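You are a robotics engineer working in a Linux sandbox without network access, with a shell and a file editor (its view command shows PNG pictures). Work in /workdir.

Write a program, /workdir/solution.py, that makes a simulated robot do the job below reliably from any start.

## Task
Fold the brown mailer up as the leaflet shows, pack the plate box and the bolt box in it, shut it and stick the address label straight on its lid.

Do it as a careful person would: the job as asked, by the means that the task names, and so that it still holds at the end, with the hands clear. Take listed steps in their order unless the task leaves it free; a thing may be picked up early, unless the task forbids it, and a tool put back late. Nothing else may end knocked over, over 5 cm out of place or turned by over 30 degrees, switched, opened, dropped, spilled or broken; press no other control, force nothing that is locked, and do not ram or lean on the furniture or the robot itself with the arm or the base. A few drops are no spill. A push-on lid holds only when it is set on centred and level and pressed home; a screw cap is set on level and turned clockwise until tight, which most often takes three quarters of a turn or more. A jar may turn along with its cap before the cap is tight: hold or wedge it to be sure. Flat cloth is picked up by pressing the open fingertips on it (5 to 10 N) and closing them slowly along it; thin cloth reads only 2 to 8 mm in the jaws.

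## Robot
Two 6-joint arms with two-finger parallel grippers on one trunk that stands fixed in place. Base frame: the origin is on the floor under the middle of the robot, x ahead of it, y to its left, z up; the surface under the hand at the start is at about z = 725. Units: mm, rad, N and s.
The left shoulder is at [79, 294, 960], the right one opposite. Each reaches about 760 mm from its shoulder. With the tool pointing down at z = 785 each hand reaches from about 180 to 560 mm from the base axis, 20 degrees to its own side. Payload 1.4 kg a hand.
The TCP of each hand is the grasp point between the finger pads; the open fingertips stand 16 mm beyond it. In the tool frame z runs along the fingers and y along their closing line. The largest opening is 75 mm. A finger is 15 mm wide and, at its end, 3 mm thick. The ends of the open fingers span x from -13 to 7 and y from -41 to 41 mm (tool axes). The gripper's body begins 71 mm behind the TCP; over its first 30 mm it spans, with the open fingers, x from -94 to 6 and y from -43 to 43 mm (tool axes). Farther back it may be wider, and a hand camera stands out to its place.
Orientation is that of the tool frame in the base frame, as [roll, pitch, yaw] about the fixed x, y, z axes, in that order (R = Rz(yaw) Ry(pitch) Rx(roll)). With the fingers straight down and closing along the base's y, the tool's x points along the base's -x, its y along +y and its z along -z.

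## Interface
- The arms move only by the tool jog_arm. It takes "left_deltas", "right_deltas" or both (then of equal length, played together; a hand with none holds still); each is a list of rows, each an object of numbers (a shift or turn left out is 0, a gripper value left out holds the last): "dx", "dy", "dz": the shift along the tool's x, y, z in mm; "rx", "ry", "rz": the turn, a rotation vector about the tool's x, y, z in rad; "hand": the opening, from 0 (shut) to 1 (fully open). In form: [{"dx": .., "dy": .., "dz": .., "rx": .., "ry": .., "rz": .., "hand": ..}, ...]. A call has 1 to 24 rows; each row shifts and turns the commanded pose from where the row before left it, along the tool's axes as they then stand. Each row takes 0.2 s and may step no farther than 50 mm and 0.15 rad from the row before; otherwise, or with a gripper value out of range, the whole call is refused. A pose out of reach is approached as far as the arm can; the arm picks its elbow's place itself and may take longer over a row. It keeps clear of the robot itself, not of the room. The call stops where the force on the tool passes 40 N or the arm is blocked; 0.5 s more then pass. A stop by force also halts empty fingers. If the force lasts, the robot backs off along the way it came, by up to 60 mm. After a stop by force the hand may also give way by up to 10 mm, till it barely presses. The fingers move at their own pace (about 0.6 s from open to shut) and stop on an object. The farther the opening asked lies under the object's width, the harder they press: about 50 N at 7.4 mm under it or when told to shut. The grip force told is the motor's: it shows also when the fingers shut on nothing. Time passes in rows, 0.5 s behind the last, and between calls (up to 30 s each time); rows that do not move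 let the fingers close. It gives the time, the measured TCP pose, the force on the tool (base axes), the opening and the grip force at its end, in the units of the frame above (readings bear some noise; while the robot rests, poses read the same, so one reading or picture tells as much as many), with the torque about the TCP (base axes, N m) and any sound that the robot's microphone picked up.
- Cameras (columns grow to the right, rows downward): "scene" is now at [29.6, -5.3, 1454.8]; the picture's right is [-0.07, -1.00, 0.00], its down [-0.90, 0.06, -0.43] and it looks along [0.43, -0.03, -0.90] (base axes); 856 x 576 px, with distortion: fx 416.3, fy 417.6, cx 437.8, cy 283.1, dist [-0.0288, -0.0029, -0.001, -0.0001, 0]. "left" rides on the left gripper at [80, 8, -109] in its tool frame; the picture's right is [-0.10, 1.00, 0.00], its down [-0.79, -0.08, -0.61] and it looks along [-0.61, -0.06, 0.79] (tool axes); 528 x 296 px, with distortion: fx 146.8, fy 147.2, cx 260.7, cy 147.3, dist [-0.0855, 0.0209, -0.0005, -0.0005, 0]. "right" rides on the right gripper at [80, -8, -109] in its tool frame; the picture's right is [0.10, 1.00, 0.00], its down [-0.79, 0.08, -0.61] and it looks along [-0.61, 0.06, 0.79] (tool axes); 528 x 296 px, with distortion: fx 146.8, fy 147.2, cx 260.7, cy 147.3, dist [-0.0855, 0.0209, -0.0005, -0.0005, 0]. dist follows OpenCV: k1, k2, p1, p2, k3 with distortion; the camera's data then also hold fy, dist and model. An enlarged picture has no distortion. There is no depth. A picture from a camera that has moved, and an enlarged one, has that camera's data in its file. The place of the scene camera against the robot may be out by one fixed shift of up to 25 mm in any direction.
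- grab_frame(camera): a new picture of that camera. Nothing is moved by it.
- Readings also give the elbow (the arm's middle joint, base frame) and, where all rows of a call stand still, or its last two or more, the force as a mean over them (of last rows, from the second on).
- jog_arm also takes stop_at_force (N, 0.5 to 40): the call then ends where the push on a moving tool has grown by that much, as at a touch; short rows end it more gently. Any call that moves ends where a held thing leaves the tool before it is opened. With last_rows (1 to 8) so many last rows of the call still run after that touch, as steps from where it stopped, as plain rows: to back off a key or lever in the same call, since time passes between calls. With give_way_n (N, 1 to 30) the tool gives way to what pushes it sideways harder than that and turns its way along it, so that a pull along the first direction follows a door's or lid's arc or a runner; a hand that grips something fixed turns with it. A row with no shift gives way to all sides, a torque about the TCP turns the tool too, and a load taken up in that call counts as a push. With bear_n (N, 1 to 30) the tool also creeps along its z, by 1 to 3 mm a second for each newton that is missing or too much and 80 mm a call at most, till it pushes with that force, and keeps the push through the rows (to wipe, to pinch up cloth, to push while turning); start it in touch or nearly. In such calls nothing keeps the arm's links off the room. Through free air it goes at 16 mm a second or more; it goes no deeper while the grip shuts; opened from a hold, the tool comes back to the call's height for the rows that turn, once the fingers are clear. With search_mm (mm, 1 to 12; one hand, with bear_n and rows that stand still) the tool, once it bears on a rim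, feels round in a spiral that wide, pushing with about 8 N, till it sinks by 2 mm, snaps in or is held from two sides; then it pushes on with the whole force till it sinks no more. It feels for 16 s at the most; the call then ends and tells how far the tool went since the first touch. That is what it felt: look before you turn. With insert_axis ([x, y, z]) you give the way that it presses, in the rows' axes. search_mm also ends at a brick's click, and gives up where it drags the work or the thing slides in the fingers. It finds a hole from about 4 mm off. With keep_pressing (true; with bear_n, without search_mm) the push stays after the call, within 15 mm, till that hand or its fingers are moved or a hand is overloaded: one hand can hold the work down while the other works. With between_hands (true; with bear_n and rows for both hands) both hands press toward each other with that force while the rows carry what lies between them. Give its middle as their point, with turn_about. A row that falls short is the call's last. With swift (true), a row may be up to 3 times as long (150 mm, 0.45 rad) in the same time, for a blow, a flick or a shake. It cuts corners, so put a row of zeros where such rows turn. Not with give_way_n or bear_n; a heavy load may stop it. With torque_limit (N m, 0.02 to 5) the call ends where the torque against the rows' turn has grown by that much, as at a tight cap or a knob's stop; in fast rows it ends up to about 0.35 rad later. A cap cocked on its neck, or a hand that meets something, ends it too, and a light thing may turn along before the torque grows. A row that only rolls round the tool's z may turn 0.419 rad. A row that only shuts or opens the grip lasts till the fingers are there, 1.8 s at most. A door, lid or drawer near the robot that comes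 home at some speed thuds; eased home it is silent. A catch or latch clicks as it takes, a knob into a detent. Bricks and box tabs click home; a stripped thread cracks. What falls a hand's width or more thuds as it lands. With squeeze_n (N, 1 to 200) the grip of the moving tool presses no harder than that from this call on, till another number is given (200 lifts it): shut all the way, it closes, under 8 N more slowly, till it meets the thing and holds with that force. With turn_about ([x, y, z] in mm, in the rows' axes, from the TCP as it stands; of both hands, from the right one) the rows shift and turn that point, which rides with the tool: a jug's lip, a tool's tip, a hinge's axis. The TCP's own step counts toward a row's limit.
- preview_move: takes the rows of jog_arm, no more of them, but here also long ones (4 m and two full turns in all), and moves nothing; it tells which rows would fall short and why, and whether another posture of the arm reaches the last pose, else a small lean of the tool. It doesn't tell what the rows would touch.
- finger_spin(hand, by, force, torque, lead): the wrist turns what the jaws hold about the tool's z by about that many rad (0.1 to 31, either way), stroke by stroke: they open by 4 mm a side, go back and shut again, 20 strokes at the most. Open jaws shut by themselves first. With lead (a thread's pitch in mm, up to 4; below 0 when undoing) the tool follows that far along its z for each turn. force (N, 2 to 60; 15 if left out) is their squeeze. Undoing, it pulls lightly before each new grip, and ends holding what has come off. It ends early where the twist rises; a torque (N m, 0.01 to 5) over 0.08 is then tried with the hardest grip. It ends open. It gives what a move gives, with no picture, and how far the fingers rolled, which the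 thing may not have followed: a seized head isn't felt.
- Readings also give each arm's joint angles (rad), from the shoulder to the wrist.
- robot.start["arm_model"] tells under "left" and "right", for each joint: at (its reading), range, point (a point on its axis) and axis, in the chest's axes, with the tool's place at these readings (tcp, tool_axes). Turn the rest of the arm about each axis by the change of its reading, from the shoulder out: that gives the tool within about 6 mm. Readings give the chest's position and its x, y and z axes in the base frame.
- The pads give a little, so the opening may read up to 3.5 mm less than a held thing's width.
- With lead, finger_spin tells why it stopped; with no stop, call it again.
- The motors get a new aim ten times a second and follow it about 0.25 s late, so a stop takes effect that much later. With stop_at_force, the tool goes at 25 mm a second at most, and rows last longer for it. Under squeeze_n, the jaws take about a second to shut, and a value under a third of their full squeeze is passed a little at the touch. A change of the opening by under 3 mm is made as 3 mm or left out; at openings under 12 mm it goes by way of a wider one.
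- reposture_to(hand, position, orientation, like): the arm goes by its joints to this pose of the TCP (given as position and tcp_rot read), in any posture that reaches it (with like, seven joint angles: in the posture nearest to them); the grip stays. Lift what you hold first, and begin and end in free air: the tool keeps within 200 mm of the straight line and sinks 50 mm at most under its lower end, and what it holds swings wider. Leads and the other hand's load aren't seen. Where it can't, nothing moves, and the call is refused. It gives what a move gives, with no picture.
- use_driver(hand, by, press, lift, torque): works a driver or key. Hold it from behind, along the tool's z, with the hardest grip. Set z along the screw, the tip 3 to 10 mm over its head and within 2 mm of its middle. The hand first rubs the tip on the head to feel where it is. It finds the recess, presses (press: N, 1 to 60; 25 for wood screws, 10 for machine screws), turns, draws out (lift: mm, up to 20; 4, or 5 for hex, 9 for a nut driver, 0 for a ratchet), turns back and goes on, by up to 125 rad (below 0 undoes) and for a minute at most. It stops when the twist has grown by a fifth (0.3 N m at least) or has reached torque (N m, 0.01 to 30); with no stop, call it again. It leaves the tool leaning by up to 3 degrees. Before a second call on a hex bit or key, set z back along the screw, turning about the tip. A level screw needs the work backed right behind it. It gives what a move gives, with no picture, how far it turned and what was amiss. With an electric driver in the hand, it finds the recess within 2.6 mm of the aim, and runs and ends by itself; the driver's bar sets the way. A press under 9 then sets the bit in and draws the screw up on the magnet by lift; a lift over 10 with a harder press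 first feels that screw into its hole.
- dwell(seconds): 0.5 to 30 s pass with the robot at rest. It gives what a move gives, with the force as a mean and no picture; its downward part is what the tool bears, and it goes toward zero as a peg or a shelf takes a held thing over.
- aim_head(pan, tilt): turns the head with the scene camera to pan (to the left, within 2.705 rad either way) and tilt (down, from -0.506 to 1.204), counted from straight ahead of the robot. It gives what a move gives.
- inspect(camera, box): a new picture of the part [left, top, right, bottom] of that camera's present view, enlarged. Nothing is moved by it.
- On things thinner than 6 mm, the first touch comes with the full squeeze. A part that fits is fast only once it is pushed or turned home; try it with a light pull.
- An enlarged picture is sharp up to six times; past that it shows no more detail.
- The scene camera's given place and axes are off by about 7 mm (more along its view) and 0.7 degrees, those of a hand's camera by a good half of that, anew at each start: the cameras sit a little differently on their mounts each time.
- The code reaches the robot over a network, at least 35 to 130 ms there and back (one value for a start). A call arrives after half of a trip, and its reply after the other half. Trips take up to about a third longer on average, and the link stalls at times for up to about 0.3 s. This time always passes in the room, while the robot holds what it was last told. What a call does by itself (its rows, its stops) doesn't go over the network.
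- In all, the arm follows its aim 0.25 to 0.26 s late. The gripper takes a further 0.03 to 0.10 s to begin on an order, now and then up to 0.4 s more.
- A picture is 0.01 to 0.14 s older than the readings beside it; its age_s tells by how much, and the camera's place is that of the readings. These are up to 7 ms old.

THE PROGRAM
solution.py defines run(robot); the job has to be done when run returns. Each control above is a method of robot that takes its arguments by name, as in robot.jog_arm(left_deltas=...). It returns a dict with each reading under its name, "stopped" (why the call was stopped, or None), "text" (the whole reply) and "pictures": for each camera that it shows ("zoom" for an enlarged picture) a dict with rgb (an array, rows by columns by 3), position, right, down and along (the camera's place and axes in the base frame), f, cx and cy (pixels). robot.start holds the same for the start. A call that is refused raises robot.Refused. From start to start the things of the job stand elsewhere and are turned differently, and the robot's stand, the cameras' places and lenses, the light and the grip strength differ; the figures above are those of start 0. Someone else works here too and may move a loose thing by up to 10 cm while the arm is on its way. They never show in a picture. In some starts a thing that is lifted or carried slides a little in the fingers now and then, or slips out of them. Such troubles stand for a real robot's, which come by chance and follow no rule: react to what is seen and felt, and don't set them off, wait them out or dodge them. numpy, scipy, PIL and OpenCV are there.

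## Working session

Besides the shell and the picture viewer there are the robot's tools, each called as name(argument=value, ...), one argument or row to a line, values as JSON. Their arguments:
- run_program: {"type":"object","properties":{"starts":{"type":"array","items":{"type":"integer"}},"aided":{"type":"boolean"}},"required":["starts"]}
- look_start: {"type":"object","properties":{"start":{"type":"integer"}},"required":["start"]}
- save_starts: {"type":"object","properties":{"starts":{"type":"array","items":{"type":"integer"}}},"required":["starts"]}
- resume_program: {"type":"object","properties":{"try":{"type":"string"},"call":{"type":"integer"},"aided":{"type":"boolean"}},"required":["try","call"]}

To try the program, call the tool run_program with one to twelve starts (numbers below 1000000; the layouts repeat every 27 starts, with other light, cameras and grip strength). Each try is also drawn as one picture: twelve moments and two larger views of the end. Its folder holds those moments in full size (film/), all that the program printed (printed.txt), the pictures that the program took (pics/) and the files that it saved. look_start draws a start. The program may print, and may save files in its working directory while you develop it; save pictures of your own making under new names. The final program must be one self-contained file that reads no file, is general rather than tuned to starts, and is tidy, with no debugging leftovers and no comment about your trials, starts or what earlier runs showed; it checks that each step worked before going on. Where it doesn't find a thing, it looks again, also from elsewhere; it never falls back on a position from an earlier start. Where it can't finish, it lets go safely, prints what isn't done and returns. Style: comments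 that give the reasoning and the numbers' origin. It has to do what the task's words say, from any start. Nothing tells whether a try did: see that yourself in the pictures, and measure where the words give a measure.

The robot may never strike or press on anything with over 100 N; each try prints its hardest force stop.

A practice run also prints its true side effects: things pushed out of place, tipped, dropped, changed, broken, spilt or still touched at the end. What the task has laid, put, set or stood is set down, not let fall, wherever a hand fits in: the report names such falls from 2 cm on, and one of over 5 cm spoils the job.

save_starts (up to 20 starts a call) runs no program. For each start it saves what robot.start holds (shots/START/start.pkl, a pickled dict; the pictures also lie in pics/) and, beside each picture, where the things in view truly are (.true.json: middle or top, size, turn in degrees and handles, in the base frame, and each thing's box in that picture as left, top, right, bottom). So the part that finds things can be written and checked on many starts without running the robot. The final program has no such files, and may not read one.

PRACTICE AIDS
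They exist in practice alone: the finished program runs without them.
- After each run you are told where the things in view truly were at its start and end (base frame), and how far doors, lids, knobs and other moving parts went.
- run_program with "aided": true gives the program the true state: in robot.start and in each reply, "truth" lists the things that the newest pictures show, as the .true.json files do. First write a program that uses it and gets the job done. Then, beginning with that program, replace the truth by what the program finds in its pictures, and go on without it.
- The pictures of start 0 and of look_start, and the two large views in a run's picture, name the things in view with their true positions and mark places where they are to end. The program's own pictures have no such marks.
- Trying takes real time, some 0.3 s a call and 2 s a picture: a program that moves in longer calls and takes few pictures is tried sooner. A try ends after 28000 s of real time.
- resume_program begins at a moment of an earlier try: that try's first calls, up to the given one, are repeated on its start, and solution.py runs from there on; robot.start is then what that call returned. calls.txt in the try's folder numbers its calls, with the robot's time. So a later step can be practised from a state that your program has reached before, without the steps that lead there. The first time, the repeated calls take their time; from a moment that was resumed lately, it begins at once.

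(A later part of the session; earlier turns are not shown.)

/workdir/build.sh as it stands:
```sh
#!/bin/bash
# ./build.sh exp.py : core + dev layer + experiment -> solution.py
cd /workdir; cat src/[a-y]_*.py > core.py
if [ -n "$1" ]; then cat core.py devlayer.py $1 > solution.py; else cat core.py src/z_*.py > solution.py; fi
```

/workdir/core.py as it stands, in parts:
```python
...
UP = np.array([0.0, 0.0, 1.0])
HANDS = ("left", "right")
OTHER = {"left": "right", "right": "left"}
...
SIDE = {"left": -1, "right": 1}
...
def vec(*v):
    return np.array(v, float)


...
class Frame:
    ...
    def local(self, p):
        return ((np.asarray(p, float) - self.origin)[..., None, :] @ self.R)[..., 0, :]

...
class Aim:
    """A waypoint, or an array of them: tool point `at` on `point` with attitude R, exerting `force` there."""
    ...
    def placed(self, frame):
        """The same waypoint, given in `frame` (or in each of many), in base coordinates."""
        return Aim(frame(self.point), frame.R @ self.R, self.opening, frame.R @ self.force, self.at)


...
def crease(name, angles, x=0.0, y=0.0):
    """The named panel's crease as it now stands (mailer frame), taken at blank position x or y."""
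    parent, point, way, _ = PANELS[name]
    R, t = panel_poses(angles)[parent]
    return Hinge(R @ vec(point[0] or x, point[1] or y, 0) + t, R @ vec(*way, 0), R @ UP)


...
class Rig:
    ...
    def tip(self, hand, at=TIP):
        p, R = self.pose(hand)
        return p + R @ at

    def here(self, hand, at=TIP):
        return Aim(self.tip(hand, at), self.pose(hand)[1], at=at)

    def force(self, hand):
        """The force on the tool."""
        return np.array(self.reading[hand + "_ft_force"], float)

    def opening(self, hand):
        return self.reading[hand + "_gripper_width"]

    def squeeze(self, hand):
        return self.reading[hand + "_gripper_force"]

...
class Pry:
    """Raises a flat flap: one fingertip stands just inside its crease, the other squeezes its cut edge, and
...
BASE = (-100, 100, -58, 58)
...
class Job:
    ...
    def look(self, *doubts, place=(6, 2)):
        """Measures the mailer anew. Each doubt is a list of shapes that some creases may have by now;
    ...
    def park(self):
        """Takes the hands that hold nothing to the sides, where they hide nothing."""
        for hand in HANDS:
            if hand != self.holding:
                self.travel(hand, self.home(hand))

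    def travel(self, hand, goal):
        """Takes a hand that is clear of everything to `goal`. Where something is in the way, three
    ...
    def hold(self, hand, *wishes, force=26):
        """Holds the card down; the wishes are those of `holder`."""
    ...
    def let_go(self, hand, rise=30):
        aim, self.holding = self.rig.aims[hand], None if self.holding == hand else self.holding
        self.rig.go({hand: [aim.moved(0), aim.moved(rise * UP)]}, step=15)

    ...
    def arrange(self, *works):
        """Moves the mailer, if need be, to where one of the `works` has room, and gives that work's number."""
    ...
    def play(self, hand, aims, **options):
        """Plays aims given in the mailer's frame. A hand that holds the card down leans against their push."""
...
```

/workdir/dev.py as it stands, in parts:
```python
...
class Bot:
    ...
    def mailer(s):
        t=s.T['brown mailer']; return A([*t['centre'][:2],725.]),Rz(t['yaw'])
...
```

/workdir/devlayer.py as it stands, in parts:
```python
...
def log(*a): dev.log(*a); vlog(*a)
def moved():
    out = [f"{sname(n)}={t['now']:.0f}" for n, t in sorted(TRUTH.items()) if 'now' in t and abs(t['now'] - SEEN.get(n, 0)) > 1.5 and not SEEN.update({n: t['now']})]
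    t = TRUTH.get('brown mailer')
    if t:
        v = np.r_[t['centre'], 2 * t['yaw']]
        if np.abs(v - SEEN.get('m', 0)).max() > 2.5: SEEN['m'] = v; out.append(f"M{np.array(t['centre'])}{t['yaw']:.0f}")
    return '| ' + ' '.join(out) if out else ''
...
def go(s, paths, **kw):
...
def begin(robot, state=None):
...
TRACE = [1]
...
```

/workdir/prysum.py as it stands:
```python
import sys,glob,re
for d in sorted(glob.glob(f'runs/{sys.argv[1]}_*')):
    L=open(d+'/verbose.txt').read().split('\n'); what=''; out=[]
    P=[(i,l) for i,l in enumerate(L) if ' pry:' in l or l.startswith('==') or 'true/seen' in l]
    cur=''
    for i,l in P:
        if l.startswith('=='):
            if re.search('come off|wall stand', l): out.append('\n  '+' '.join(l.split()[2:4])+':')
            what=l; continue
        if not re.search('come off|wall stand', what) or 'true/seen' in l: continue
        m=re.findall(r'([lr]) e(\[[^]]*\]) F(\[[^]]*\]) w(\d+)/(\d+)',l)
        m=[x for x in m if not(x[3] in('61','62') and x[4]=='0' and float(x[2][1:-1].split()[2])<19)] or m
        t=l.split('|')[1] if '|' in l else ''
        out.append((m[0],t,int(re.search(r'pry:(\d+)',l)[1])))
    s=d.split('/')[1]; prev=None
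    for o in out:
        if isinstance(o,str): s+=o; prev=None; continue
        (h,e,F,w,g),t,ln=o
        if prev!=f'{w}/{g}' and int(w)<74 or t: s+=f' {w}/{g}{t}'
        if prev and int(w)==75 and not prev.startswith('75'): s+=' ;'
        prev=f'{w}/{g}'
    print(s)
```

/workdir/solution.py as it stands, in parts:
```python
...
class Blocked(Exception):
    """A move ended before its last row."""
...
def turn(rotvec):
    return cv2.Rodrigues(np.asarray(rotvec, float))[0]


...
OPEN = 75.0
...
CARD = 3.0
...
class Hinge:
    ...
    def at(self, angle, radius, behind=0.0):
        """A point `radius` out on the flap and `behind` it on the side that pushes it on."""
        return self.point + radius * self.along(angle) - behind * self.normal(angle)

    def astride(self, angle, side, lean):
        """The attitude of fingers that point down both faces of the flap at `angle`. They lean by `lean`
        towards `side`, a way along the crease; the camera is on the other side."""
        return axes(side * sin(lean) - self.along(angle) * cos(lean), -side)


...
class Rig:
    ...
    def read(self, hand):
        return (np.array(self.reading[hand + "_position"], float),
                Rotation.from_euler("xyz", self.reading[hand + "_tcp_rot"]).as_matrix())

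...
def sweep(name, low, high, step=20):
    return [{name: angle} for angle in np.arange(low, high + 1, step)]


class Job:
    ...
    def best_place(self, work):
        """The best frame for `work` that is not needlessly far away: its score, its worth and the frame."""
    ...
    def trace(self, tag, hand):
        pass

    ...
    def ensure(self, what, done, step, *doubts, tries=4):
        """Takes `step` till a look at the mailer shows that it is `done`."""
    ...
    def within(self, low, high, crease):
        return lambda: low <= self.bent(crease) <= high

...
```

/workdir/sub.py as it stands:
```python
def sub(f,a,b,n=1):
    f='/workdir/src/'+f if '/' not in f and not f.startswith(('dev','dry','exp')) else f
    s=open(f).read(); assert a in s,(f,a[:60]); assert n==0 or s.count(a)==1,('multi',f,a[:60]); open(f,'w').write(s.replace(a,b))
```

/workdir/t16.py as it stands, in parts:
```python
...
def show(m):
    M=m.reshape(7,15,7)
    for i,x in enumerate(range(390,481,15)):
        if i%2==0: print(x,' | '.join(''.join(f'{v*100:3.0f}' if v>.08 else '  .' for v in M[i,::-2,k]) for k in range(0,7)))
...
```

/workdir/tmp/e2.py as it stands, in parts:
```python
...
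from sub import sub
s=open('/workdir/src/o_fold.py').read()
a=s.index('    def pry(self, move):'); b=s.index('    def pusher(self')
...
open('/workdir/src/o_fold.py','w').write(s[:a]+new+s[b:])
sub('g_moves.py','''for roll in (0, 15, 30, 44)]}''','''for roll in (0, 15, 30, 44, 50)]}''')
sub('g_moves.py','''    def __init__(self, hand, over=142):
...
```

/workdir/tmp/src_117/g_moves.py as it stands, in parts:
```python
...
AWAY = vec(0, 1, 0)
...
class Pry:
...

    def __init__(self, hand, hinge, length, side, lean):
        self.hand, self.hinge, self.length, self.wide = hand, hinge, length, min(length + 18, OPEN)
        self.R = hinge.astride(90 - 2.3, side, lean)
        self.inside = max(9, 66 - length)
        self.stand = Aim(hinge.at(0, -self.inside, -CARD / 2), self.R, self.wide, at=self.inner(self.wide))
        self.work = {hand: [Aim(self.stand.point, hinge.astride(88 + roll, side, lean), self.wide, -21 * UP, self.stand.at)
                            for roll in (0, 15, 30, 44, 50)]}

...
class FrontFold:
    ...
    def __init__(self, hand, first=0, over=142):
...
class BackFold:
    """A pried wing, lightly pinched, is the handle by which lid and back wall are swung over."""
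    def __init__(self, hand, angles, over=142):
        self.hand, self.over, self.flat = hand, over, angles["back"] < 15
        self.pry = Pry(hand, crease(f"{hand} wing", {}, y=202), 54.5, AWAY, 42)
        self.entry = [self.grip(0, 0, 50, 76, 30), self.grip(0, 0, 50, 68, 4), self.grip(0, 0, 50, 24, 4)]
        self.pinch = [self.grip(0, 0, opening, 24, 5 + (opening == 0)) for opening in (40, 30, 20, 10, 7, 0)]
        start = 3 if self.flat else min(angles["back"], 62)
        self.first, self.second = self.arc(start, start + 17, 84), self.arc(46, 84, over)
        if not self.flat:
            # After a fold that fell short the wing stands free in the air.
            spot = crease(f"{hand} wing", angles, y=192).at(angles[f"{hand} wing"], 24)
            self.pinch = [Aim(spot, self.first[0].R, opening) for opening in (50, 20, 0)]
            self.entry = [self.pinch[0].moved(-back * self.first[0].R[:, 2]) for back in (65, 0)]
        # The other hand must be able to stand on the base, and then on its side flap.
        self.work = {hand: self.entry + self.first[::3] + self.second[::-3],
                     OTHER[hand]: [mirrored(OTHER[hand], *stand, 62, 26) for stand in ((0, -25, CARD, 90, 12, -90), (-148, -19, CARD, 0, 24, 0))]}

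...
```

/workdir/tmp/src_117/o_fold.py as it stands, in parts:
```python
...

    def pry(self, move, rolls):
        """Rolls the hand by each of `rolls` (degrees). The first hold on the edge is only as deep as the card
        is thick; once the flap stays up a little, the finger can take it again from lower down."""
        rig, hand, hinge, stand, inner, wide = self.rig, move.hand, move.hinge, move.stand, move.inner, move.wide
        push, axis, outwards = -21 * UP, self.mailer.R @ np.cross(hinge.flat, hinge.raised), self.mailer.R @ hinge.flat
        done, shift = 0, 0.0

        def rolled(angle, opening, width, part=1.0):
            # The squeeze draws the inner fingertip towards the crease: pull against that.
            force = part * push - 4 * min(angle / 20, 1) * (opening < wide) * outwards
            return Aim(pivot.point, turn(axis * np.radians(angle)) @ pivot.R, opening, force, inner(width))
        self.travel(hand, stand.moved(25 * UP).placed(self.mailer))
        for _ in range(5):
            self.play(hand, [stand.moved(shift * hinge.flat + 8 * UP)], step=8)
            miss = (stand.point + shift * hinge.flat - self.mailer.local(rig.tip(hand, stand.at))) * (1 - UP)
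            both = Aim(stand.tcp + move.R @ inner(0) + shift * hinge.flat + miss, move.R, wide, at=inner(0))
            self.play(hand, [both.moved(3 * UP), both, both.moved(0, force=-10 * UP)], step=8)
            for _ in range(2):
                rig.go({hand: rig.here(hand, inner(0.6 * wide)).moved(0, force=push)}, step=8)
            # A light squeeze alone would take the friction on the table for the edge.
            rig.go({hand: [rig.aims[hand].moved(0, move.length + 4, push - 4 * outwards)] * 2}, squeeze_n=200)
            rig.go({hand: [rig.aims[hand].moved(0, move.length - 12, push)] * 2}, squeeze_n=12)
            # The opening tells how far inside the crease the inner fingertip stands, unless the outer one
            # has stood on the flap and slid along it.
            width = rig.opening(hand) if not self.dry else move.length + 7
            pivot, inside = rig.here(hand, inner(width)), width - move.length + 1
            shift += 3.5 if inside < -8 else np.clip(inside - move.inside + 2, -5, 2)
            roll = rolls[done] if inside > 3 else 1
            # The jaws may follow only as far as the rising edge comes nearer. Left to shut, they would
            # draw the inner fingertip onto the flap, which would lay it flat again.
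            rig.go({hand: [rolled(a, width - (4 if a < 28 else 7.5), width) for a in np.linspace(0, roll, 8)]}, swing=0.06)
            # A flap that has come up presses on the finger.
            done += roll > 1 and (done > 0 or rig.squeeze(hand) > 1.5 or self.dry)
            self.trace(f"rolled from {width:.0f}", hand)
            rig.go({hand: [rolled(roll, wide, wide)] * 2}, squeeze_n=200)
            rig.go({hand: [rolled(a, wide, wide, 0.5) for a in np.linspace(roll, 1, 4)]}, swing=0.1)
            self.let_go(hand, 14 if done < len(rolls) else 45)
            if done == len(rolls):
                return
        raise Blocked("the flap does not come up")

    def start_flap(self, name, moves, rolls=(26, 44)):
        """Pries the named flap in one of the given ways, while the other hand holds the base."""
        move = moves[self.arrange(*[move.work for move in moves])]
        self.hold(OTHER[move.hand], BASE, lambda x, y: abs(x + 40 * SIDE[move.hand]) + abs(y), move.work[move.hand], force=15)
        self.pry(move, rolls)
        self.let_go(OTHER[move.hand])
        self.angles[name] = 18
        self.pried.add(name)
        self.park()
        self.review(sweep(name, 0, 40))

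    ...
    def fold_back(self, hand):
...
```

resume_program(
  try="117_start14",
  call=161,
  aided=true,
)

```text
start 14: the program ran to its end; ended at 426 s after 104 calls; force stops 0; side effects: none; picture: runs/118_start14/film.png
truly, at the start (base frame, mm): brown mailer middle [375.0, 160.0, 726.0], turned -98.0 degrees; plate box middle [307.0, 452.0, 735.0], turned 3.0 degrees; brown mailer inside top [379.0, 160.0, 728.0], turned -98.0 degrees; bolt box middle [545.0, 425.0, 734.0], turned 74.0 degrees; address label middle [398.0, -221.0, 800.0], turned -76.0 degrees; brown mailer right front ear middle [264.0, 43.0, 726.0], turned to -0.0 degrees (shut 90.0, open 0.0); brown mailer right wall top middle [349.0, -13.0, 726.0], turned to 0.0 degrees (shut 90.0, open 0.0); brown mailer right outer wall middle [354.0, 22.0, 726.0], turned to 0.0 degrees (shut 90.0, open 0.0); brown mailer right inner wall middle [344.0, -46.0, 726.0], turned to 0.0 degrees (shut 90.0, open 0.0); brown mailer left front ear middle [303.0, 305.0, 726.0], turned to -0.0 degrees (shut 90.0, open 0.0); brown mailer front wall middle [283.0, 174.0, 726.0], turned to 0.0 degrees (shut 90.0, open 0.0); brown mailer right back ear middle [446.0, 16.0, 726.0], turned to 0.0 degrees (shut 90.0, open 0.0); brown mailer left outer wall middle [395.0, 299.0, 726.0], turned to 0.0 degrees (shut 90.0, open 0.0); brown mailer left wall top middle [400.0, 333.0, 726.0], turned to 0.0 degrees (shut 90.0, open 0.0); brown mailer left inner wall middle [406.0, 367.0, 726.0], turned to 0.0 degrees (shut 90.0, open 0.0); brown mailer back wall middle [467.0, 147.0, 726.0], turned to -0.0 degrees (shut 90.0, open 0.0)
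truly, at the end (base frame, mm): brown mailer middle [435.0, 141.0, 726.0], turned -73.0 degrees; plate box middle [307.0, 452.0, 735.0], turned 3.0 degrees; brown mailer inside top [438.0, 142.0, 728.0], turned -73.0 degrees; bolt box middle [545.0, 425.0, 734.0], turned 74.0 degrees; address label middle [398.0, -221.0, 800.0], turned -76.0 degrees; brown mailer back wall middle [524.0, 168.0, 727.0], turned to 0.0 degrees (shut 90.0, open 0.0); brown mailer right front ear middle [407.0, -5.0, 756.0], turned to -0.2 degrees (shut 90.0, open 0.0); brown mailer left outer wall middle [395.0, 275.0, 727.0], turned to 0.0 degrees (shut 90.0, open 0.0); brown mailer front wall middle [369.0, 122.0, 757.0], turned to 77.6 degrees (shut 90.0, open 0.0); brown mailer left back ear middle [485.0, 294.0, 727.0], turned to 0.1 degrees (shut 90.0, open 0.0); brown mailer left front ear middle [332.0, 248.0, 756.0], turned to -0.1 degrees (shut 90.0, open 0.0); brown mailer left wall top middle [385.0, 309.0, 727.0], turned to 0.1 degrees (shut 90.0, open 0.0); brown mailer right outer wall middle [475.0, 7.0, 727.0], turned to 0.0 degrees (shut 90.0, open 0.0); brown mailer left inner wall middle [375.0, 340.0, 735.0], turned to 16.2 degrees (shut 90.0, open 0.0); brown mailer right wall top middle [485.0, -27.0, 727.0], turned to 0.1 degrees (shut 90.0, open 0.0); brown mailer lid middle [611.0, 194.0, 727.0], turned to -0.0 degrees (shut 90.0, open 0.0)
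truly, parts that move: brown mailer right front ear turns from 90 (shut) to 0 (open) degrees: -0 at the start, -0.2 to -0 on the way, -0.2 at the end; brown mailer right wall top turns from 90 (shut) to 0 (open) degrees: 0 at the start, -0.1 to 5.4 on the way, 0.1 at the end; brown mailer right outer wall turns from 90 (shut) to 0 (open) degrees: 0 at the start, -0.1 to 0.2 on the way, 0 at the end; brown mailer right inner wall turns from 90 (shut) to 0 (open) degrees: 0 at the start, 0 to 40.9 on the way, 15 at the end; brown mailer left front ear turns from 90 (shut) to 0 (open) degrees: -0 at the start, -0.1 to -0 on the way, -0.1 at the end; brown mailer front wall turns from 90 (shut) to 0 (open) degrees: 0 at the start, 0 to 131.6 on the way, 77.6 at the end; brown mailer right back ear turns from 90 (shut) to 0 (open) degrees: 0 at the start, 0 to 0.1 on the way, 0.1 at the end; brown mailer left outer wall turns from 90 (shut) to 0 (open) degrees: 0 at the start, -0.1 to 0.1 on the way, 0 at the end
```

```bash
cd /workdir; W=200 ./L 60 118_start14 | grep -v SNAP
```

```text
 arrange from [399 162.] -82 worth [ 13 -198.] to [440 133.] -74 worth 26
 route cost 8 space 34
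 slide 4 of 4 worth 50 25 [ -84 -102.] [ 0 0 -10.] 19 [127 86.] [ 4 4 -9.]
 approach 0.93
 slid miss [ 0 -1 0.] bias [ 1 -1 0.] miss [1 0 0.] bias [2 1 0.]
 look share 0.92 moved [-11 -5.] 0.2
 true/seen Linner=16/18 | err [0 2.] 0.2
 arranged [432 143.] -74 worth [ 24 -104.]
 holder right free 24 apart 40 at [73 9 3.] z [-4 0 -9.] x [-9 0 4.]
 approach 0.93
1780 w74.8/0 F[-1 0.2 1.3] true in [-48.1 -48.1 13.4] out [-124.8 9.5] | read in [-47.7 -49.7 14.1] out [-126.4 10.8] sh 0.60
1783 w74.5/0 F[ 0.9 1.3 10.1] true in [-49.7 -53.3 4 ] out [-129.7 1.3] | read in [-48.7 -56.5 0.9] out [-133 -1.5] sh 0.57
1785 w74.5/0 F[-2 0.6 23 ] true in [-49.8 -59.4 -12.4] out [-135.7 -7 ] | read in [-52.2 -62.1 -3.1] out [-138.6 -3.6] sh 0.39
1785 w74.5/0 F[ 0.2 -1.1 22.1] true in [-51.5 -60.5 -13.5] out [-136.7 -7.9] | read in [-52.6 -62.7 -4.1] out [-139.2 -4.3] sh 0.37
1787 w66.6/6 F[ 0.5 -1 22.5] true in [-48.1 -56.1 1.2] out [-124.6 -1.4] | read in [-51.7 -59.1 -0.9] out [-127.6 -2.6] sh 0.57
1788 w64.4/10 F[ 1.5 0.3 18.7] true in [-56.4 -65.6 -16.1] out [-132 -17.8] | read in [-53.4 -65.4 -3 ] out [-131.8 -3.7] sh 0.37
1797 w61.9/11 F[ 0.3 -7.5 21.9] true in [-55.8 -56.3 -11.5] out [-116.7 9.3] | read in [-51.1 -59.7 -0.3] out [-118.2 25.4] sh 0.47
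1801 w73.9/0 F[ 0.1 -0.5 20.7] true in [-46 -57.6 -1.3] out [-127 29.5] | read in [-51 -61.4 -0.5] out [-130.1 31.6] sh 0.62
1802 w74.8/0 F[-0.4 -0.5 13.6] true in [-49.4 -58.1 -0.3] out [-134.8 -0.7] | read in [-49.3 -64 -0.1] out [-140.8 1.3] sh 0.53
1780 w74.8/0 F[ 0.1 0.8 -1 ] true in [-44.5 -46.3 7.9] out [-123 4.3] | read in [-46.6 -49.7 11 ] out [-126.4 8.4] sh 0.53
1783 w74.8/0 F[-0.7 2 8.7] true in [-50.9 -46.6 -0.2] out [-123.3 -3.6] | read in [-49 -51.1 1.1] out [-127.8 -1.1] sh 0.56
1785 w74.8/0 F[ 2.2 -0 18.5] true in [-58.9 -56.8 -15.2] out [-133.3 -20.1] | read in [-53.7 -55.5 -2.8] out [-132.3 -3.3] sh 0.37
1785 w74.8/0 F[ 1 -0.8 18.3] true in [-51.7 -53.7 -15.8] out [-130.4 -11.1] | read in [-53.7 -55.5 -3 ] out [-132.3 -3.3] sh 0.39
1787 w67.8/11 F[-0.3 -6.5 24.6] true in [-54.1 -50.6 1.7] out [-120.4 -0.5] | read in [-52.7 -56.2 -1.3] out [-126 -2.1] sh 0.50
1788 w67.8/12 F[ 0 -2.7 21.8] true in [-48 -57.9 -9.3] out [-127.6 -12.5] | read in [-53.8 -60.2 -3 ] out [-130 -2.8] sh 0.34
1797 w60.5/4 F[ 0.4 -7 21.2] true in [-49.7 -59.2 2.3] out [-105 44.8] | read in [-51.7 -57.6 -0.1] out [-103.4 42.5] sh 0.40
1801 w73.6/0 F[ 0.8 0.6 22.7] true in [-50.3 -51.4 -8.7] out [-108.7 40.5] | read in [-51.3 -58.6 -0.1] out [-113 52.3] sh 0.50
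1802 w74.8/0 F[ 0.1 -1 13.5] true in [-49.2 -53.1 -3.4] out [-129.9 -2.6] | read in [-51.5 -61.5 -0 ] out [-138.2 3.4] sh 0.42
 look share 0.92 moved [-0 1.] -0.2
 true/seen front=22/21 | err [1 2.] 1.0
 arranged [433 143.] -74 worth [-320 26.]
 holder left free 29 apart 41 at [-46 25 3.] z [ -0 -0 -10.] x [ -0 -10 0.]
 approach 0.86
END real 168s cpu 14s sim 426s calls 104
```

View /workdir/runs/118_start14/strip0.jpg

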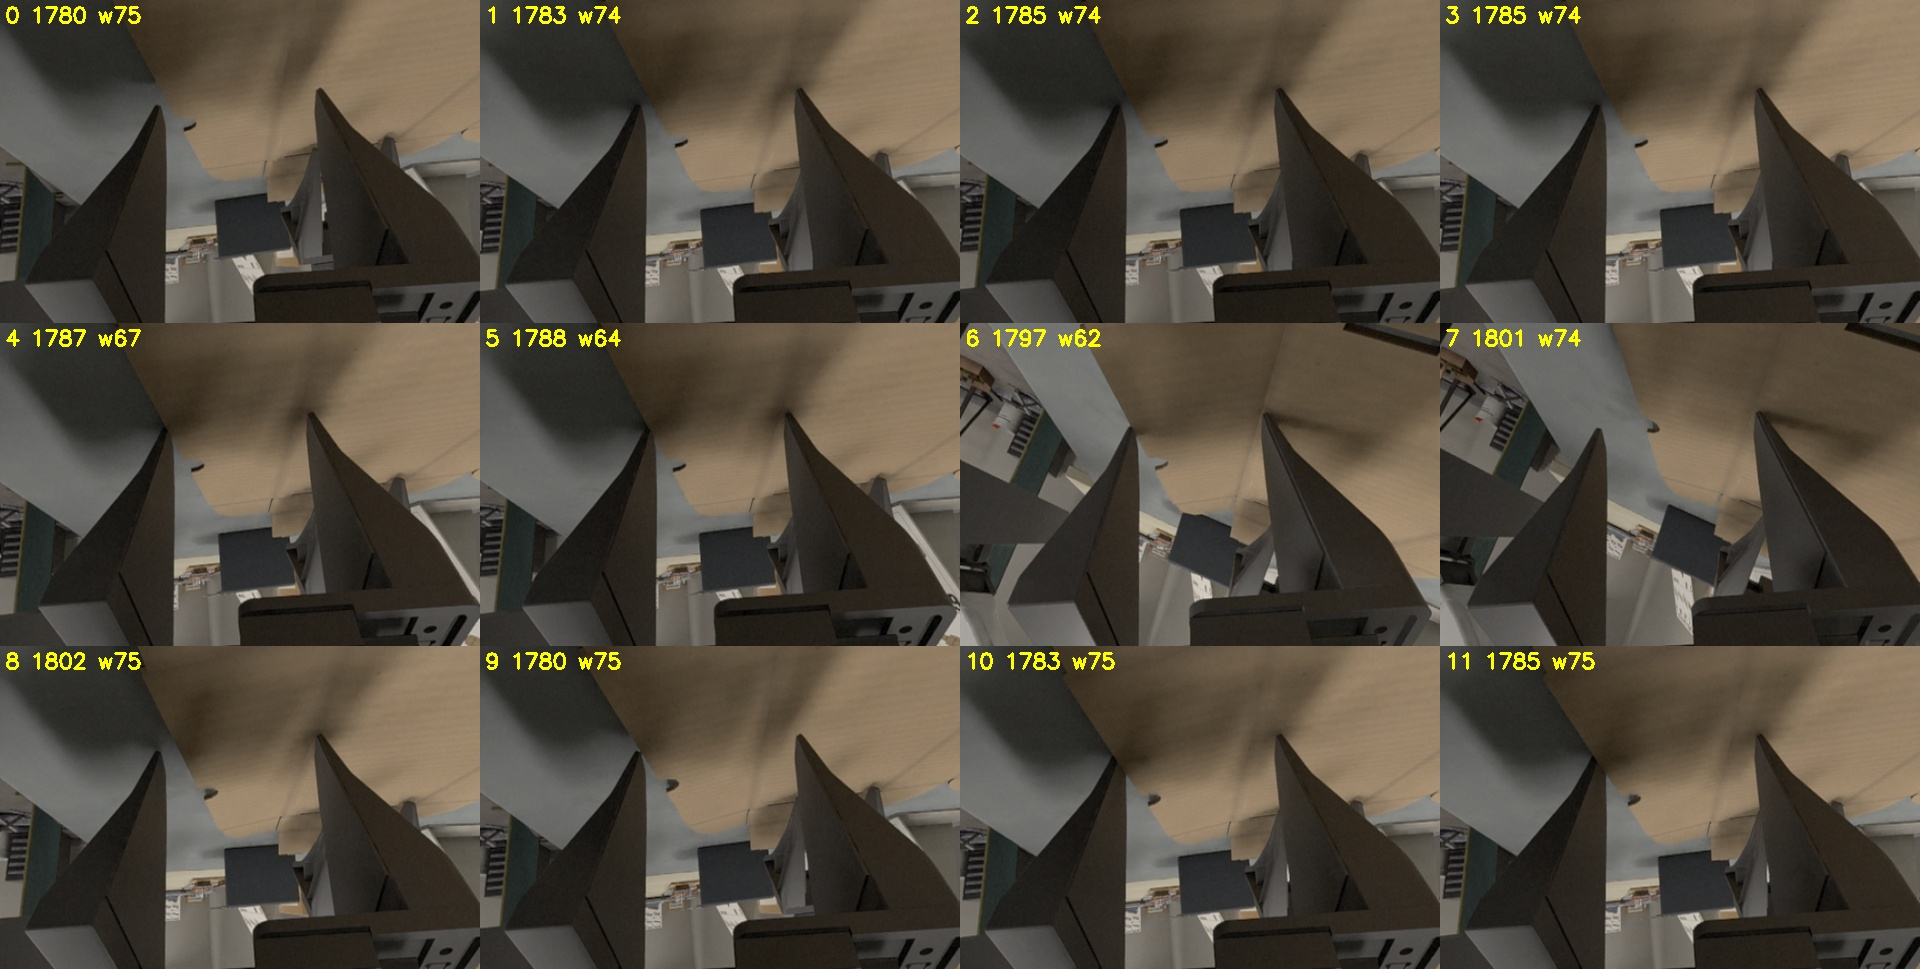

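```bash
cd /workdir; cat > exp.py <<'EOF'
def seats(job, move, cases):
    self = job
    rig, hand, hinge, stand, inner, wide = self.rig, move.hand, move.hinge, move.stand, move.inner, move.wide
    outwards = self.mailer.R @ hinge.flat
    self.travel(hand, stand.moved(25 * UP).placed(self.mailer))
    for line, pull, shift, load in cases:
        push = -load * UP
        self.play(hand, [stand.moved(shift * hinge.flat + 8 * UP)], step=8)
        miss = (stand.point + shift * hinge.flat - self.mailer.local(rig.tip(hand, stand.at))) * (1 - UP)
        both = Aim(stand.tcp + move.R @ inner(0) + shift * hinge.flat + miss, move.R, wide, at=inner(0))
        self.play(hand, [both.moved(3 * UP), both, both.moved(0, force=-10 * UP)], step=8)
        for _ in range(2):
            rig.go({hand: rig.here(hand, inner(line * wide)).moved(0, force=push)}, step=8)
        out = [f"F{job.mailer.R.T @ rig.force(hand)}"]
        for w in (4, 0, -4):
            rig.go({hand: [rig.aims[hand].moved(0, move.length + w, push - pull * outwards)] * 2}, squeeze_n=200)
            out.append(f"{rig.opening(hand):.1f}/{rig.squeeze(hand):.0f} Fo{rig.force(hand) @ outwards:.0f}")
        log(f'line {line} pull {pull} shift {shift} load {load}:', *out, moved())
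        rig.go({hand: [rig.aims[hand].moved(0, wide, push)] * 2}, squeeze_n=200)
        self.let_go(hand, 14)
    self.let_go(hand, 30)
@guarded
def run(robot):
    job = begin(robot, '/workdir/runs/117_start14/front_wall_stand.pkl'); TRACE[0] = 0
    cases = [(l, p, 0, 21) for l in (0.6, 0.8, 1.0, 1.2) for p in (4, 7)] + [(0.8, 6, s, 21) for s in (-3, 3, 6)] + [(0.8, 6, 0, 25)]
    for hand in HANDS:
        move = Pry(hand, crease("front", {}, x=SIDE[hand] * 45), 62, vec(-SIDE[hand], 0, 0), 35)
        job.arrange(move.work)
        job.hold(OTHER[move.hand], BASE, lambda x, y: abs(x + 40 * SIDE[move.hand]) + abs(y), move.work[move.hand], force=15)
        seats(job, move, cases)
        job.let_go(OTHER[hand]); job.park(); job.look()
EOF
./build.sh exp.py
```

```text
(no output)
```

resume_program(
  try="117_start14",
  call=161,
  aided=true,
)

```text
start 14: the program ran to its end; ended at 788 s after 294 calls; force stops 0; side effects: none; picture: runs/119_start14/film.png
truly, at the start (base frame, mm): brown mailer middle [375.0, 160.0, 726.0], turned -98.0 degrees; plate box middle [307.0, 452.0, 735.0], turned 3.0 degrees; brown mailer inside top [379.0, 160.0, 728.0], turned -98.0 degrees; bolt box middle [545.0, 425.0, 734.0], turned 74.0 degrees; address label middle [398.0, -221.0, 800.0], turned -76.0 degrees; brown mailer right front ear middle [264.0, 43.0, 726.0], turned to -0.0 degrees (shut 90.0, open 0.0); brown mailer right wall top middle [349.0, -13.0, 726.0], turned to 0.0 degrees (shut 90.0, open 0.0); brown mailer right outer wall middle [354.0, 22.0, 726.0], turned to 0.0 degrees (shut 90.0, open 0.0); brown mailer right inner wall middle [344.0, -46.0, 726.0], turned to 0.0 degrees (shut 90.0, open 0.0); brown mailer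 left front ear middle [303.0, 305.0, 726.0], turned to -0.0 degrees (shut 90.0, open 0.0); brown mailer front wall middle [283.0, 174.0, 726.0], turned to 0.0 degrees (shut 90.0, open 0.0); brown mailer right back ear middle [446.0, 16.0, 726.0], turned to 0.0 degrees (shut 90.0, open 0.0); brown mailer left outer wall middle [395.0, 299.0, 726.0], turned to 0.0 degrees (shut 90.0, open 0.0); brown mailer left wall top middle [400.0, 333.0, 726.0], turned to 0.0 degrees (shut 90.0, open 0.0); brown mailer left inner wall middle [406.0, 367.0, 726.0], turned to 0.0 degrees (shut 90.0, open 0.0); brown mailer back wall middle [467.0, 147.0, 726.0], turned to -0.0 degrees (shut 90.0, open 0.0)
truly, at the end (base frame, mm): brown mailer middle [422.0, 137.0, 727.0], turned -97.0 degrees; plate box middle [307.0, 452.0, 735.0], turned 3.0 degrees; brown mailer inside top [426.0, 137.0, 728.0], turned -97.0 degrees; bolt box middle [545.0, 425.0, 734.0], turned 74.0 degrees; address label middle [398.0, -221.0, 800.0], turned -76.0 degrees; brown mailer left front ear middle [346.0, 279.0, 727.0], turned to 0.0 degrees (shut 90.0, open 0.0); brown mailer left inner wall middle [446.0, 344.0, 736.0], turned to 16.1 degrees (shut 90.0, open 0.0); brown mailer left wall top middle [442.0, 311.0, 727.0], turned to 0.0 degrees (shut 90.0, open 0.0); brown mailer left outer wall middle [438.0, 276.0, 727.0], turned to 0.7 degrees (shut 90.0, open 0.0); label feeder middle [442.0, -210.0, 762.0], turned -76.0 degrees; brown mailer front wall middle [330.0, 148.0, 727.0], turned to 0.2 degrees (shut 90.0, open 0.0); brown mailer left back ear middle [528.0, 258.0, 727.0], turned to 0.1 degrees (shut 90.0, open 0.0); brown mailer right inner wall middle [398.0, -69.0, 735.0], turned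 to 14.9 degrees (shut 90.0, open 0.0); brown mailer back wall middle [514.0, 126.0, 727.0], turned to 0.0 degrees (shut 90.0, open 0.0); brown mailer left lid wing middle [620.0, 235.0, 727.0], turned to 0.0 degrees (shut 90.0, open 0.0); brown mailer right wall top middle [402.0, -36.0, 727.0], turned to 0.0 degrees (shut 90.0, open 0.0)
truly, parts that move: brown mailer right front ear turns from 90 (shut) to 0 (open) degrees: -0 at the start, -0 to -0 on the way, 0 at the end; brown mailer right wall top turns from 90 (shut) to 0 (open) degrees: 0 at the start, 0 to 0.1 on the way, 0 at the end; brown mailer right outer wall turns from 90 (shut) to 0 (open) degrees: 0 at the start, 0 to 0.7 on the way, 0.3 at the end; brown mailer right inner wall turns from 90 (shut) to 0 (open) degrees: 0 at the start, 0 to 15 on the way, 14.9 at the end; brown mailer left front ear turns from 90 (shut) to 0 (open) degrees: -0 at the start, -0 to -0 on the way, 0 at the end; brown mailer front wall turns from 90 (shut) to 0 (open) degrees: 0 at the start, 0 to 0.9 on the way, 0.2 at the end; brown mailer right back ear turns from 90 (shut) to 0 (open) degrees: 0 at the start, 0 to 0.1 on the way, 0.1 at the end; brown mailer left outer wall turns from 90 (shut) to 0 (open) degrees: 0 at the start, 0 to 0.7 on the way, 0.7 at the end
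```

```bash
cd /workdir; W=200 ./L 60 119_start14 | grep -E "line|arranged|look|END|CRASH|BLOCK"
```

```text
 look share 0.92 moved [-12 -6.] 0.0
 arranged [431 143.] -74 worth [24.]
line 0.6 pull 4 shift 0 load 21: F[ 1 -0 22.] 67.5/6 Fo1 63.3/10 Fo4 61.0/15 Fo5 
line 0.6 pull 7 shift 0 load 21: F[ 1 0 20.] 67.2/8 Fo5 64.1/12 Fo7 60.5/13 Fo7 
line 0.8 pull 4 shift 0 load 21: F[ 1 -1 19.] 66.9/8 Fo3 64.4/13 Fo3 60.8/14 Fo4 
line 0.8 pull 7 shift 0 load 21: F[-0 1 21.] 66.1/4 Fo4 64.7/14 Fo6 59.9/14 Fo6 
line 1.0 pull 4 shift 0 load 21: F[ 1 1 18.] 66.4/2 Fo2 64.4/11 Fo2 59.4/10 Fo2 
line 1.0 pull 7 shift 0 load 21: F[ 1 -0 19.] 66.4/3 Fo4 64.4/10 Fo6 60.5/13 Fo4 
line 1.2 pull 4 shift 0 load 21: F[ 2 0 19.] 66.1/2 Fo-0 64.1/12 Fo1 59.4/8 Fo3 
line 1.2 pull 7 shift 0 load 21: F[ 1 -0 19.] 66.1/1 Fo3 63.6/8 Fo4 59.9/13 Fo4 
line 0.8 pull 6 shift -3 load 21: F[ 2 1 16.] 66.9/6 Fo3 63.8/10 Fo3 59.4/8 Fo4 
line 0.8 pull 6 shift 3 load 21: F[ 1 3 21.] 66.1/1 Fo2 62.7/4 Fo3 58.2/3 Fo2 
line 0.8 pull 6 shift 6 load 21: F[ 2 3 17.] 66.1/1 Fo2 62.7/2 Fo1 58.2/3 Fo2 
line 0.8 pull 6 shift 0 load 25: F[ 3 1 20.] 66.6/5 Fo3 63.0/8 Fo3 59.9/11 Fo4 
 look share 0.92 moved [-1 4.] -1.5
 look share 0.91 moved [-3 6.] 5.0
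 look share 0.92 moved [-1 3.] 2.9
 arranged [418 140.] -98 worth [22.]
line 0.6 pull 4 shift 0 load 21: F[ 1 -1 22.] 67.2/7 Fo3 64.7/14 Fo4 60.2/13 Fo5 
line 0.6 pull 7 shift 0 load 21: F[ 1 -0 21.] 67.5/8 Fo7 65.5/16 Fo7 60.8/13 Fo8 
line 0.8 pull 4 shift 0 load 21: F[-1 -2 22.] 67.5/10 Fo4 65.0/14 Fo4 60.2/13 Fo5 
line 0.8 pull 7 shift 0 load 21: F[-0 -2 22.] 66.9/6 Fo6 64.7/15 Fo7 60.2/15 Fo6 
line 1.0 pull 4 shift 0 load 21: F[-1 -0 22.] 66.1/1 Fo4 64.7/13 Fo3 59.6/12 Fo3 
line 1.0 pull 7 shift 0 load 21: F[ 0 -0 22.] 65.8/1 Fo7 64.7/16 Fo6 59.6/11 Fo6 
line 1.2 pull 4 shift 0 load 21: F[ 0 1 22.] 65.8/2 Fo3 64.4/15 Fo1 60.5/12 Fo3 
line 1.2 pull 7 shift 0 load 21: F[ 0 0 23.] 66.9/6 Fo6 64.7/15 Fo6 59.4/9 Fo5 
line 0.8 pull 6 shift -3 load 21: F[ 0 -2 23.] 66.9/4 Fo4 64.7/16 Fo5 60.2/15 Fo6 
line 0.8 pull 6 shift 3 load 21: F[ 1 -1 21.] 65.8/0 Fo5 62.7/4 Fo3 59.9/13 Fo4 
line 0.8 pull 6 shift 6 load 21: F[ 0 -1 21.] 65.8/0 Fo6 62.2/4 Fo4 59.4/7 Fo5 
line 0.8 pull 6 shift 0 load 25: F[ 0 -1 25.] 65.8/0 Fo6 63.3/9 Fo4 61.3/17 Fo5 
 look share 0.92 moved [0 3.] 1.5
END real 587s cpu 17s sim 788s calls 294
```

```bash
cd /workdir; python3 prysum.py 117 | grep -E "start|side|back wall" | cut -c1-260
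```

```text
117_start0
  left side: 66/6 64/10 61/8 Linner=43 Ltop=3 73/0 Linner=16 Ltop=0 ;
  right side: 68/11 68/10 62/6 Rinner=40 Rtop=6 73/0 Rinner=15 Rtop=1 ;
  back wall: 72/0 61/15 61/14 57/3 Lwing=28 71/0 Lwing=9 72/0 61/15 61/14 53/6 Lwing=58 71/0 Lwing=26 73/0
117_start1
  left side: 67/13 61/11 Linner=44 Ltop=3 74/0 Linner=17 Ltop=1 ;
  right side: 67/7 66/13 62/9 Rinner=43 Rtop=3 73/0 Rinner=17 Rtop=1
  back wall: 72/0 60/6 59/10 56/3 Rwing=28 72/0 Rwing=8 73/0 61/13 52/0 Rwing=24 71/0 72/0
117_start14
  left side: 67/10 66/9 61/9 Linner=43 Ltop=3 74/0 Linner=16 Ltop=1 ;
  right side: 66/7 66/8 62/8 Rinner=41 Rtop=5 74/0 Rinner=15 Rtop=1 ;
117_start15
  left side: 67/15 67/14 62/6 Linner=39 Ltop=8 74/0 Linner=14 Ltop=1 ;
  right side: 66/5 65/13 61/12 Rinner=45 Rtop=2 73/0 Rinner=18 75/0 Rtop=0 ;
  back wall: 73/0 60/7 59/12 55/0 Lwing=25 72/0 Lwing=7 60/8 55/0 Lwing=34 72/0 Lwing=12 72/1 72/0 61/13 57/1 Lwing=41 72/0 Lwing=15 73/0 61/12 57/0 Lwing=45 72/0 Lwing=18 73/0 73/0 Lwing=16 61/13 58/2 Lwing=46 72/0 Lwing=19 73/1
  back wall: 73/0 60/5 58/8 55/1 Lwing=48 72/0 Lwing=20 60/11 60/10 57/0 Lwing=50 72/0 Lwing=22 61/12 60/11 56/0 Lwing=53 71/0 Lwing=23 72/0 72/0 Lwing=21 60/12 56/0 Lwing=53 72/0 Lwing=24 72/0 Lwing=22 60/11 60/12 56/0 Lwing=53 71/0 Lwing=25 72/1
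  back wall: 60/4 55/10 55/9 73/1 73/0 60/6 57/10 53/0 Lwing=54 72/0 Lwing=26 60/8 56/0 Lwing=57 72/0 Lwing=27 60/10 60/11 56/0 Lwing=59 72/0 Lwing=28 73/0 73/0 Lwing=24 61/11 61/12 56/0 Lwing=56 71/0 Lwing=28 72/0
  back wall: 60/6 56/11 56/10 72/1 72/0 60/8 55/0 Lwing=58 72/0 Lwing=29 73/0 72/0 60/10 56/0 Lwing=59 72/0 Lwing=30 73/0 61/14 61/12 56/0 Lwing=61 71/0 Lwing=31 72/0 60/13 60/11 55/0 Lwing=60 72/0 Lwing=31
  back wall: 72/0 59/4 58/7 53/0 Lwing=56 72/0 Lwing=31 72/1 72/0 60/9 56/0 Lwing=60 72/0 Lwing=31 73/1 73/0 60/9 Lwing=33 60/8 56/0 Lwing=62 72/0 Lwing=32 73/0 60/5 Lwing=36 53/5 Lwing=45 50/3 Lwing=48 72/1 Lwing=32 72/0 72/0 Lwing=30 60/11 Lwing=32 60/10 55/
117_start17
  left side: 66/7 62/11 ; 67/14 62/8 Linner=44 Ltop=4 73/0 Linner=17 Ltop=1 ;
  right side: 66/8 59/7 Rinner=44 74/0 Rinner=17 ;
  back wall: 72/0 60/12 58/10 Rwing=29 72/0 Rwing=9 73/0 61/14 52/0 Rwing=24 71/0 72/0
117_start19
  left side: 66/6 64/12 61/8 Linner=43 Ltop=4 74/0 Linner=16 Ltop=1 ;
  right side: 67/14 66/13 62/7 Rinner=41 Rtop=6 73/0 Rinner=15 Rtop=1 ;
  back wall: 72/0 60/9 59/9 Lwing=27 72/0 Lwing=7 61/14 54/0 Lwing=55 71/0 Lwing=24 73/0
117_start22
  left side: 66/7 65/12 62/10 Linner=44 Ltop=3 73/0 Linner=16 Ltop=1 ;
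  right side: 66/8 60/6 Rinner=44 Rtop=2 73/0 Rinner=18 Rtop=-0 ;
  back wall: 61/1 73/0 61/1 60/9 58/6 Rwing=28 71/0 Rwing=8 61/1 72/0 61/1 60/9 52/0 Rwing=54 71/0 Rwing=23 72/0
117_start25
  left side:
117_start26
117_start3
  left side: ; 67/15 67/14 62/8 Linner=42 Ltop=5 73/0 Linner=16 Ltop=1 ;
  right side: 66/6 59/7 56/0 ; 66/5 50/6 47/1 ; 66/5 56/6 53/0 ; 66/4 57/7 52/1 ; 66/4 54/7 53/10 ;
  right side: 66/4 58/6 55/1 ; 66/3 51/6 48/1 ; 65/3 57/4 54/0 ; ; 65/1 55/6 52/0 ; 65/1 54/9 ;
  right side: 65/1 50/6 47/0 ; 65/2 51/0 48/0 ; 65/0 56/6 53/0 ; 65/0 52/0 49/0 ; 64/0 54/0 51/0 ;
  right side: 65/0 56/4 51/0 ; 64/0 50/5 49/14 ; 65/0 51/5 48/0 ; 64/0 52/1 49/0 ; 65/0 49/0 46/0 ;
117_start4
  left side: 67/9 67/10 61/12 Linner=43 Ltop=4 74/0 Linner=17 Ltop=0 ;
  right side: 66/9 61/7 Rinner=42 Rtop=4 74/0 Rinner=17 Rtop=0 ;
  back wall: 72/0 60/10 60/11 57/9 Lwing=28 72/0 Lwing=8 73/0 60/11 60/10 53/0 Lwing=54 71/0 Lwing=23 73/0
117_start9
  left side: 66/7 66/8 62/12 Linner=44 Ltop=2 74/0 Linner=18 75/0 Ltop=0 ;
  right side: 67/12 67/9 61/11 Rinner=45 Rtop=3 73/0 Rinner=17 Rtop=1 ;
  back wall: 72/0 60/9 60/8 57/3 Lwing=28 71/0 Lwing=7 72/1 72/0 60/12 52/0 Lwing=50 71/0 Lwing=23 73/0
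```

```bash
cd /workdir; cat > tmp/e1.py <<'EOF'
from sub import sub
import re
s = open('src/o_fold.py').read()
a = s.index("    def pry(self, move, rolls):"); b = s.index("    def start_flap(")
s = s[:a] + '''    def pry(self, move, rolls):
        """Rolls the hand by each of `rolls` (degrees). The first hold on the edge is only as deep as the card
        is thick; once the flap stays up a little, the finger can take it again from lower down."""
        rig, hand, hinge, stand, inner, wide = self.rig, move.hand, move.hinge, move.stand, move.inner, move.wide
        axis, push = self.mailer.R @ np.cross(hinge.flat, hinge.raised), -22 * UP
        # The squeeze draws the inner fingertip towards the crease, so the arm pulls against that.
        pull, rolls, shifts = push - 5 * self.mailer.R @ hinge.flat, list(rolls), [-1, -4, 2, -2, 0]
        rolled = lambda angle, opening, force: Aim(pivot.point, turn(axis * np.radians(angle)) @ pivot.R, opening, force, inner(max(opening, move.length + 2)))
        self.travel(hand, stand.moved(25 * UP).placed(self.mailer))
        while rolls and shifts:
            shift = shifts[0] * hinge.flat
            self.play(hand, [stand.moved(shift + 8 * UP)], step=8)
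            miss = (stand.point + shift - self.mailer.local(rig.tip(hand, stand.at))) * (1 - UP)
            both = Aim(stand.tcp + move.R @ inner(0) + shift + miss, move.R, wide, at=inner(0))
            self.play(hand, [both.moved(3 * UP), both, both.moved(0, force=-10 * UP)], step=8)
            for _ in range(2):
                rig.go({hand: rig.here(hand, inner(0.8 * wide)).moved(0, force=push)}, step=8)
            # The inner fingertip slides at about 14 N. The jaws are told an opening at which they press so
            # hard with that tip still inside the crease; left to shut, they would draw it onto the flap.
            rig.go({hand: [rig.aims[hand].moved(0, move.length + spare, pull) for spare in (4, 4, 0.5, 0.5)]}, squeeze_n=200)
            seated, pivot = rig.squeeze(hand) > 6, rig.here(hand, inner(move.length + 2))
            self.trace("seated", hand)
            rig.go({hand: [rolled(a, move.length + (0.5 if a < 20 else -2.6), pull) for a in np.linspace(0, rolls[0], 8)]}, swing=0.06)
            # A flap that has come up presses on the finger; only a wing is too soft for that to show.
            risen = rig.squeeze(hand) > 1.5 or seated and move.soft or self.dry
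            self.trace("rolled", hand)
            rig.go({hand: [rolled(rolls[0], wide, push)] * 2 + [rolled(a, wide, push / 2) for a in np.linspace(rolls[0], 1, 4)]}, swing=0.1)
            (rolls if risen else shifts).pop(0)
            self.let_go(hand, 14 if rolls else 45)
        if rolls:
            raise Blocked("the flap does not come up")

''' + s[b:]
open('src/o_fold.py', 'w').write(s)
sub('g_moves.py', '''    def __init__(self, hand, hinge, length, side, lean):
        self.hand, self.hinge, self.length, self.wide = hand, hinge, length, min(length + 18, OPEN)
        self.R = hinge.astride(90 - 2.3, side, lean)
        self.inside = max(9, 66 - length)
        self.stand = Aim(hinge.at(0, -self.inside, -CARD / 2), self.R, self.wide, at=self.inner(self.wide))
        self.work = {hand: [Aim(self.stand.point, hinge.astride(88 + roll, side, lean), self.wide, -21 * UP, self.stand.at)''',
'''    def __init__(self, hand, hinge, length, side, lean, soft=False):
        self.hand, self.hinge, self.length, self.wide, self.soft = hand, hinge, length, min(length + 18, OPEN), soft
        self.R = hinge.astride(90 - 2.3, side, lean)
        self.stand = Aim(hinge.at(0, -max(9, 66 - length), -CARD / 2), self.R, self.wide, at=self.inner(self.wide))
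        self.work = {hand: [Aim(self.stand.point, hinge.astride(88 + roll, side, lean), self.wide, -22 * UP, self.stand.at)''')
sub('g_moves.py', '54.5, AWAY, 42)', '54.5, AWAY, 42, soft=True)')
EOF
python3 tmp/e1.py 2>&1 || PYTHONPATH=. python3 tmp/e1.py
cat > exp.py <<'EOF'
@guarded
def run(robot):
    job = begin(robot, '/workdir/runs/117_start%d/front_wall_stand.pkl' % START); TRACE[0] = 0
    job.ensure("the front wall does not stand", job.within(66, 110, "front"), job.fold_front, sweep("front", 0, 100, 10), tries=2)
    moves = [BackFold(hand, job.angles) for hand in HANDS]
    hand = max(moves, key=lambda move: min(job.best_place(work)[0] for work in (move.pry.work, move.work))).hand
    job.ensure("the back wall does not stand", job.within(66, 110, "back"), lambda: job.fold_back(hand), sweep("back", 0, 100, 10),
                    sweep(f"{hand} wing", -20, 40), *[sweep(f"{side} back ear", -40, 20) for side in HANDS], tries=2)
START = 14
EOF
./build.sh exp.py; python3 -c "import ast;ast.parse(open('solution.py').read())"
```

```text
(no output)
```

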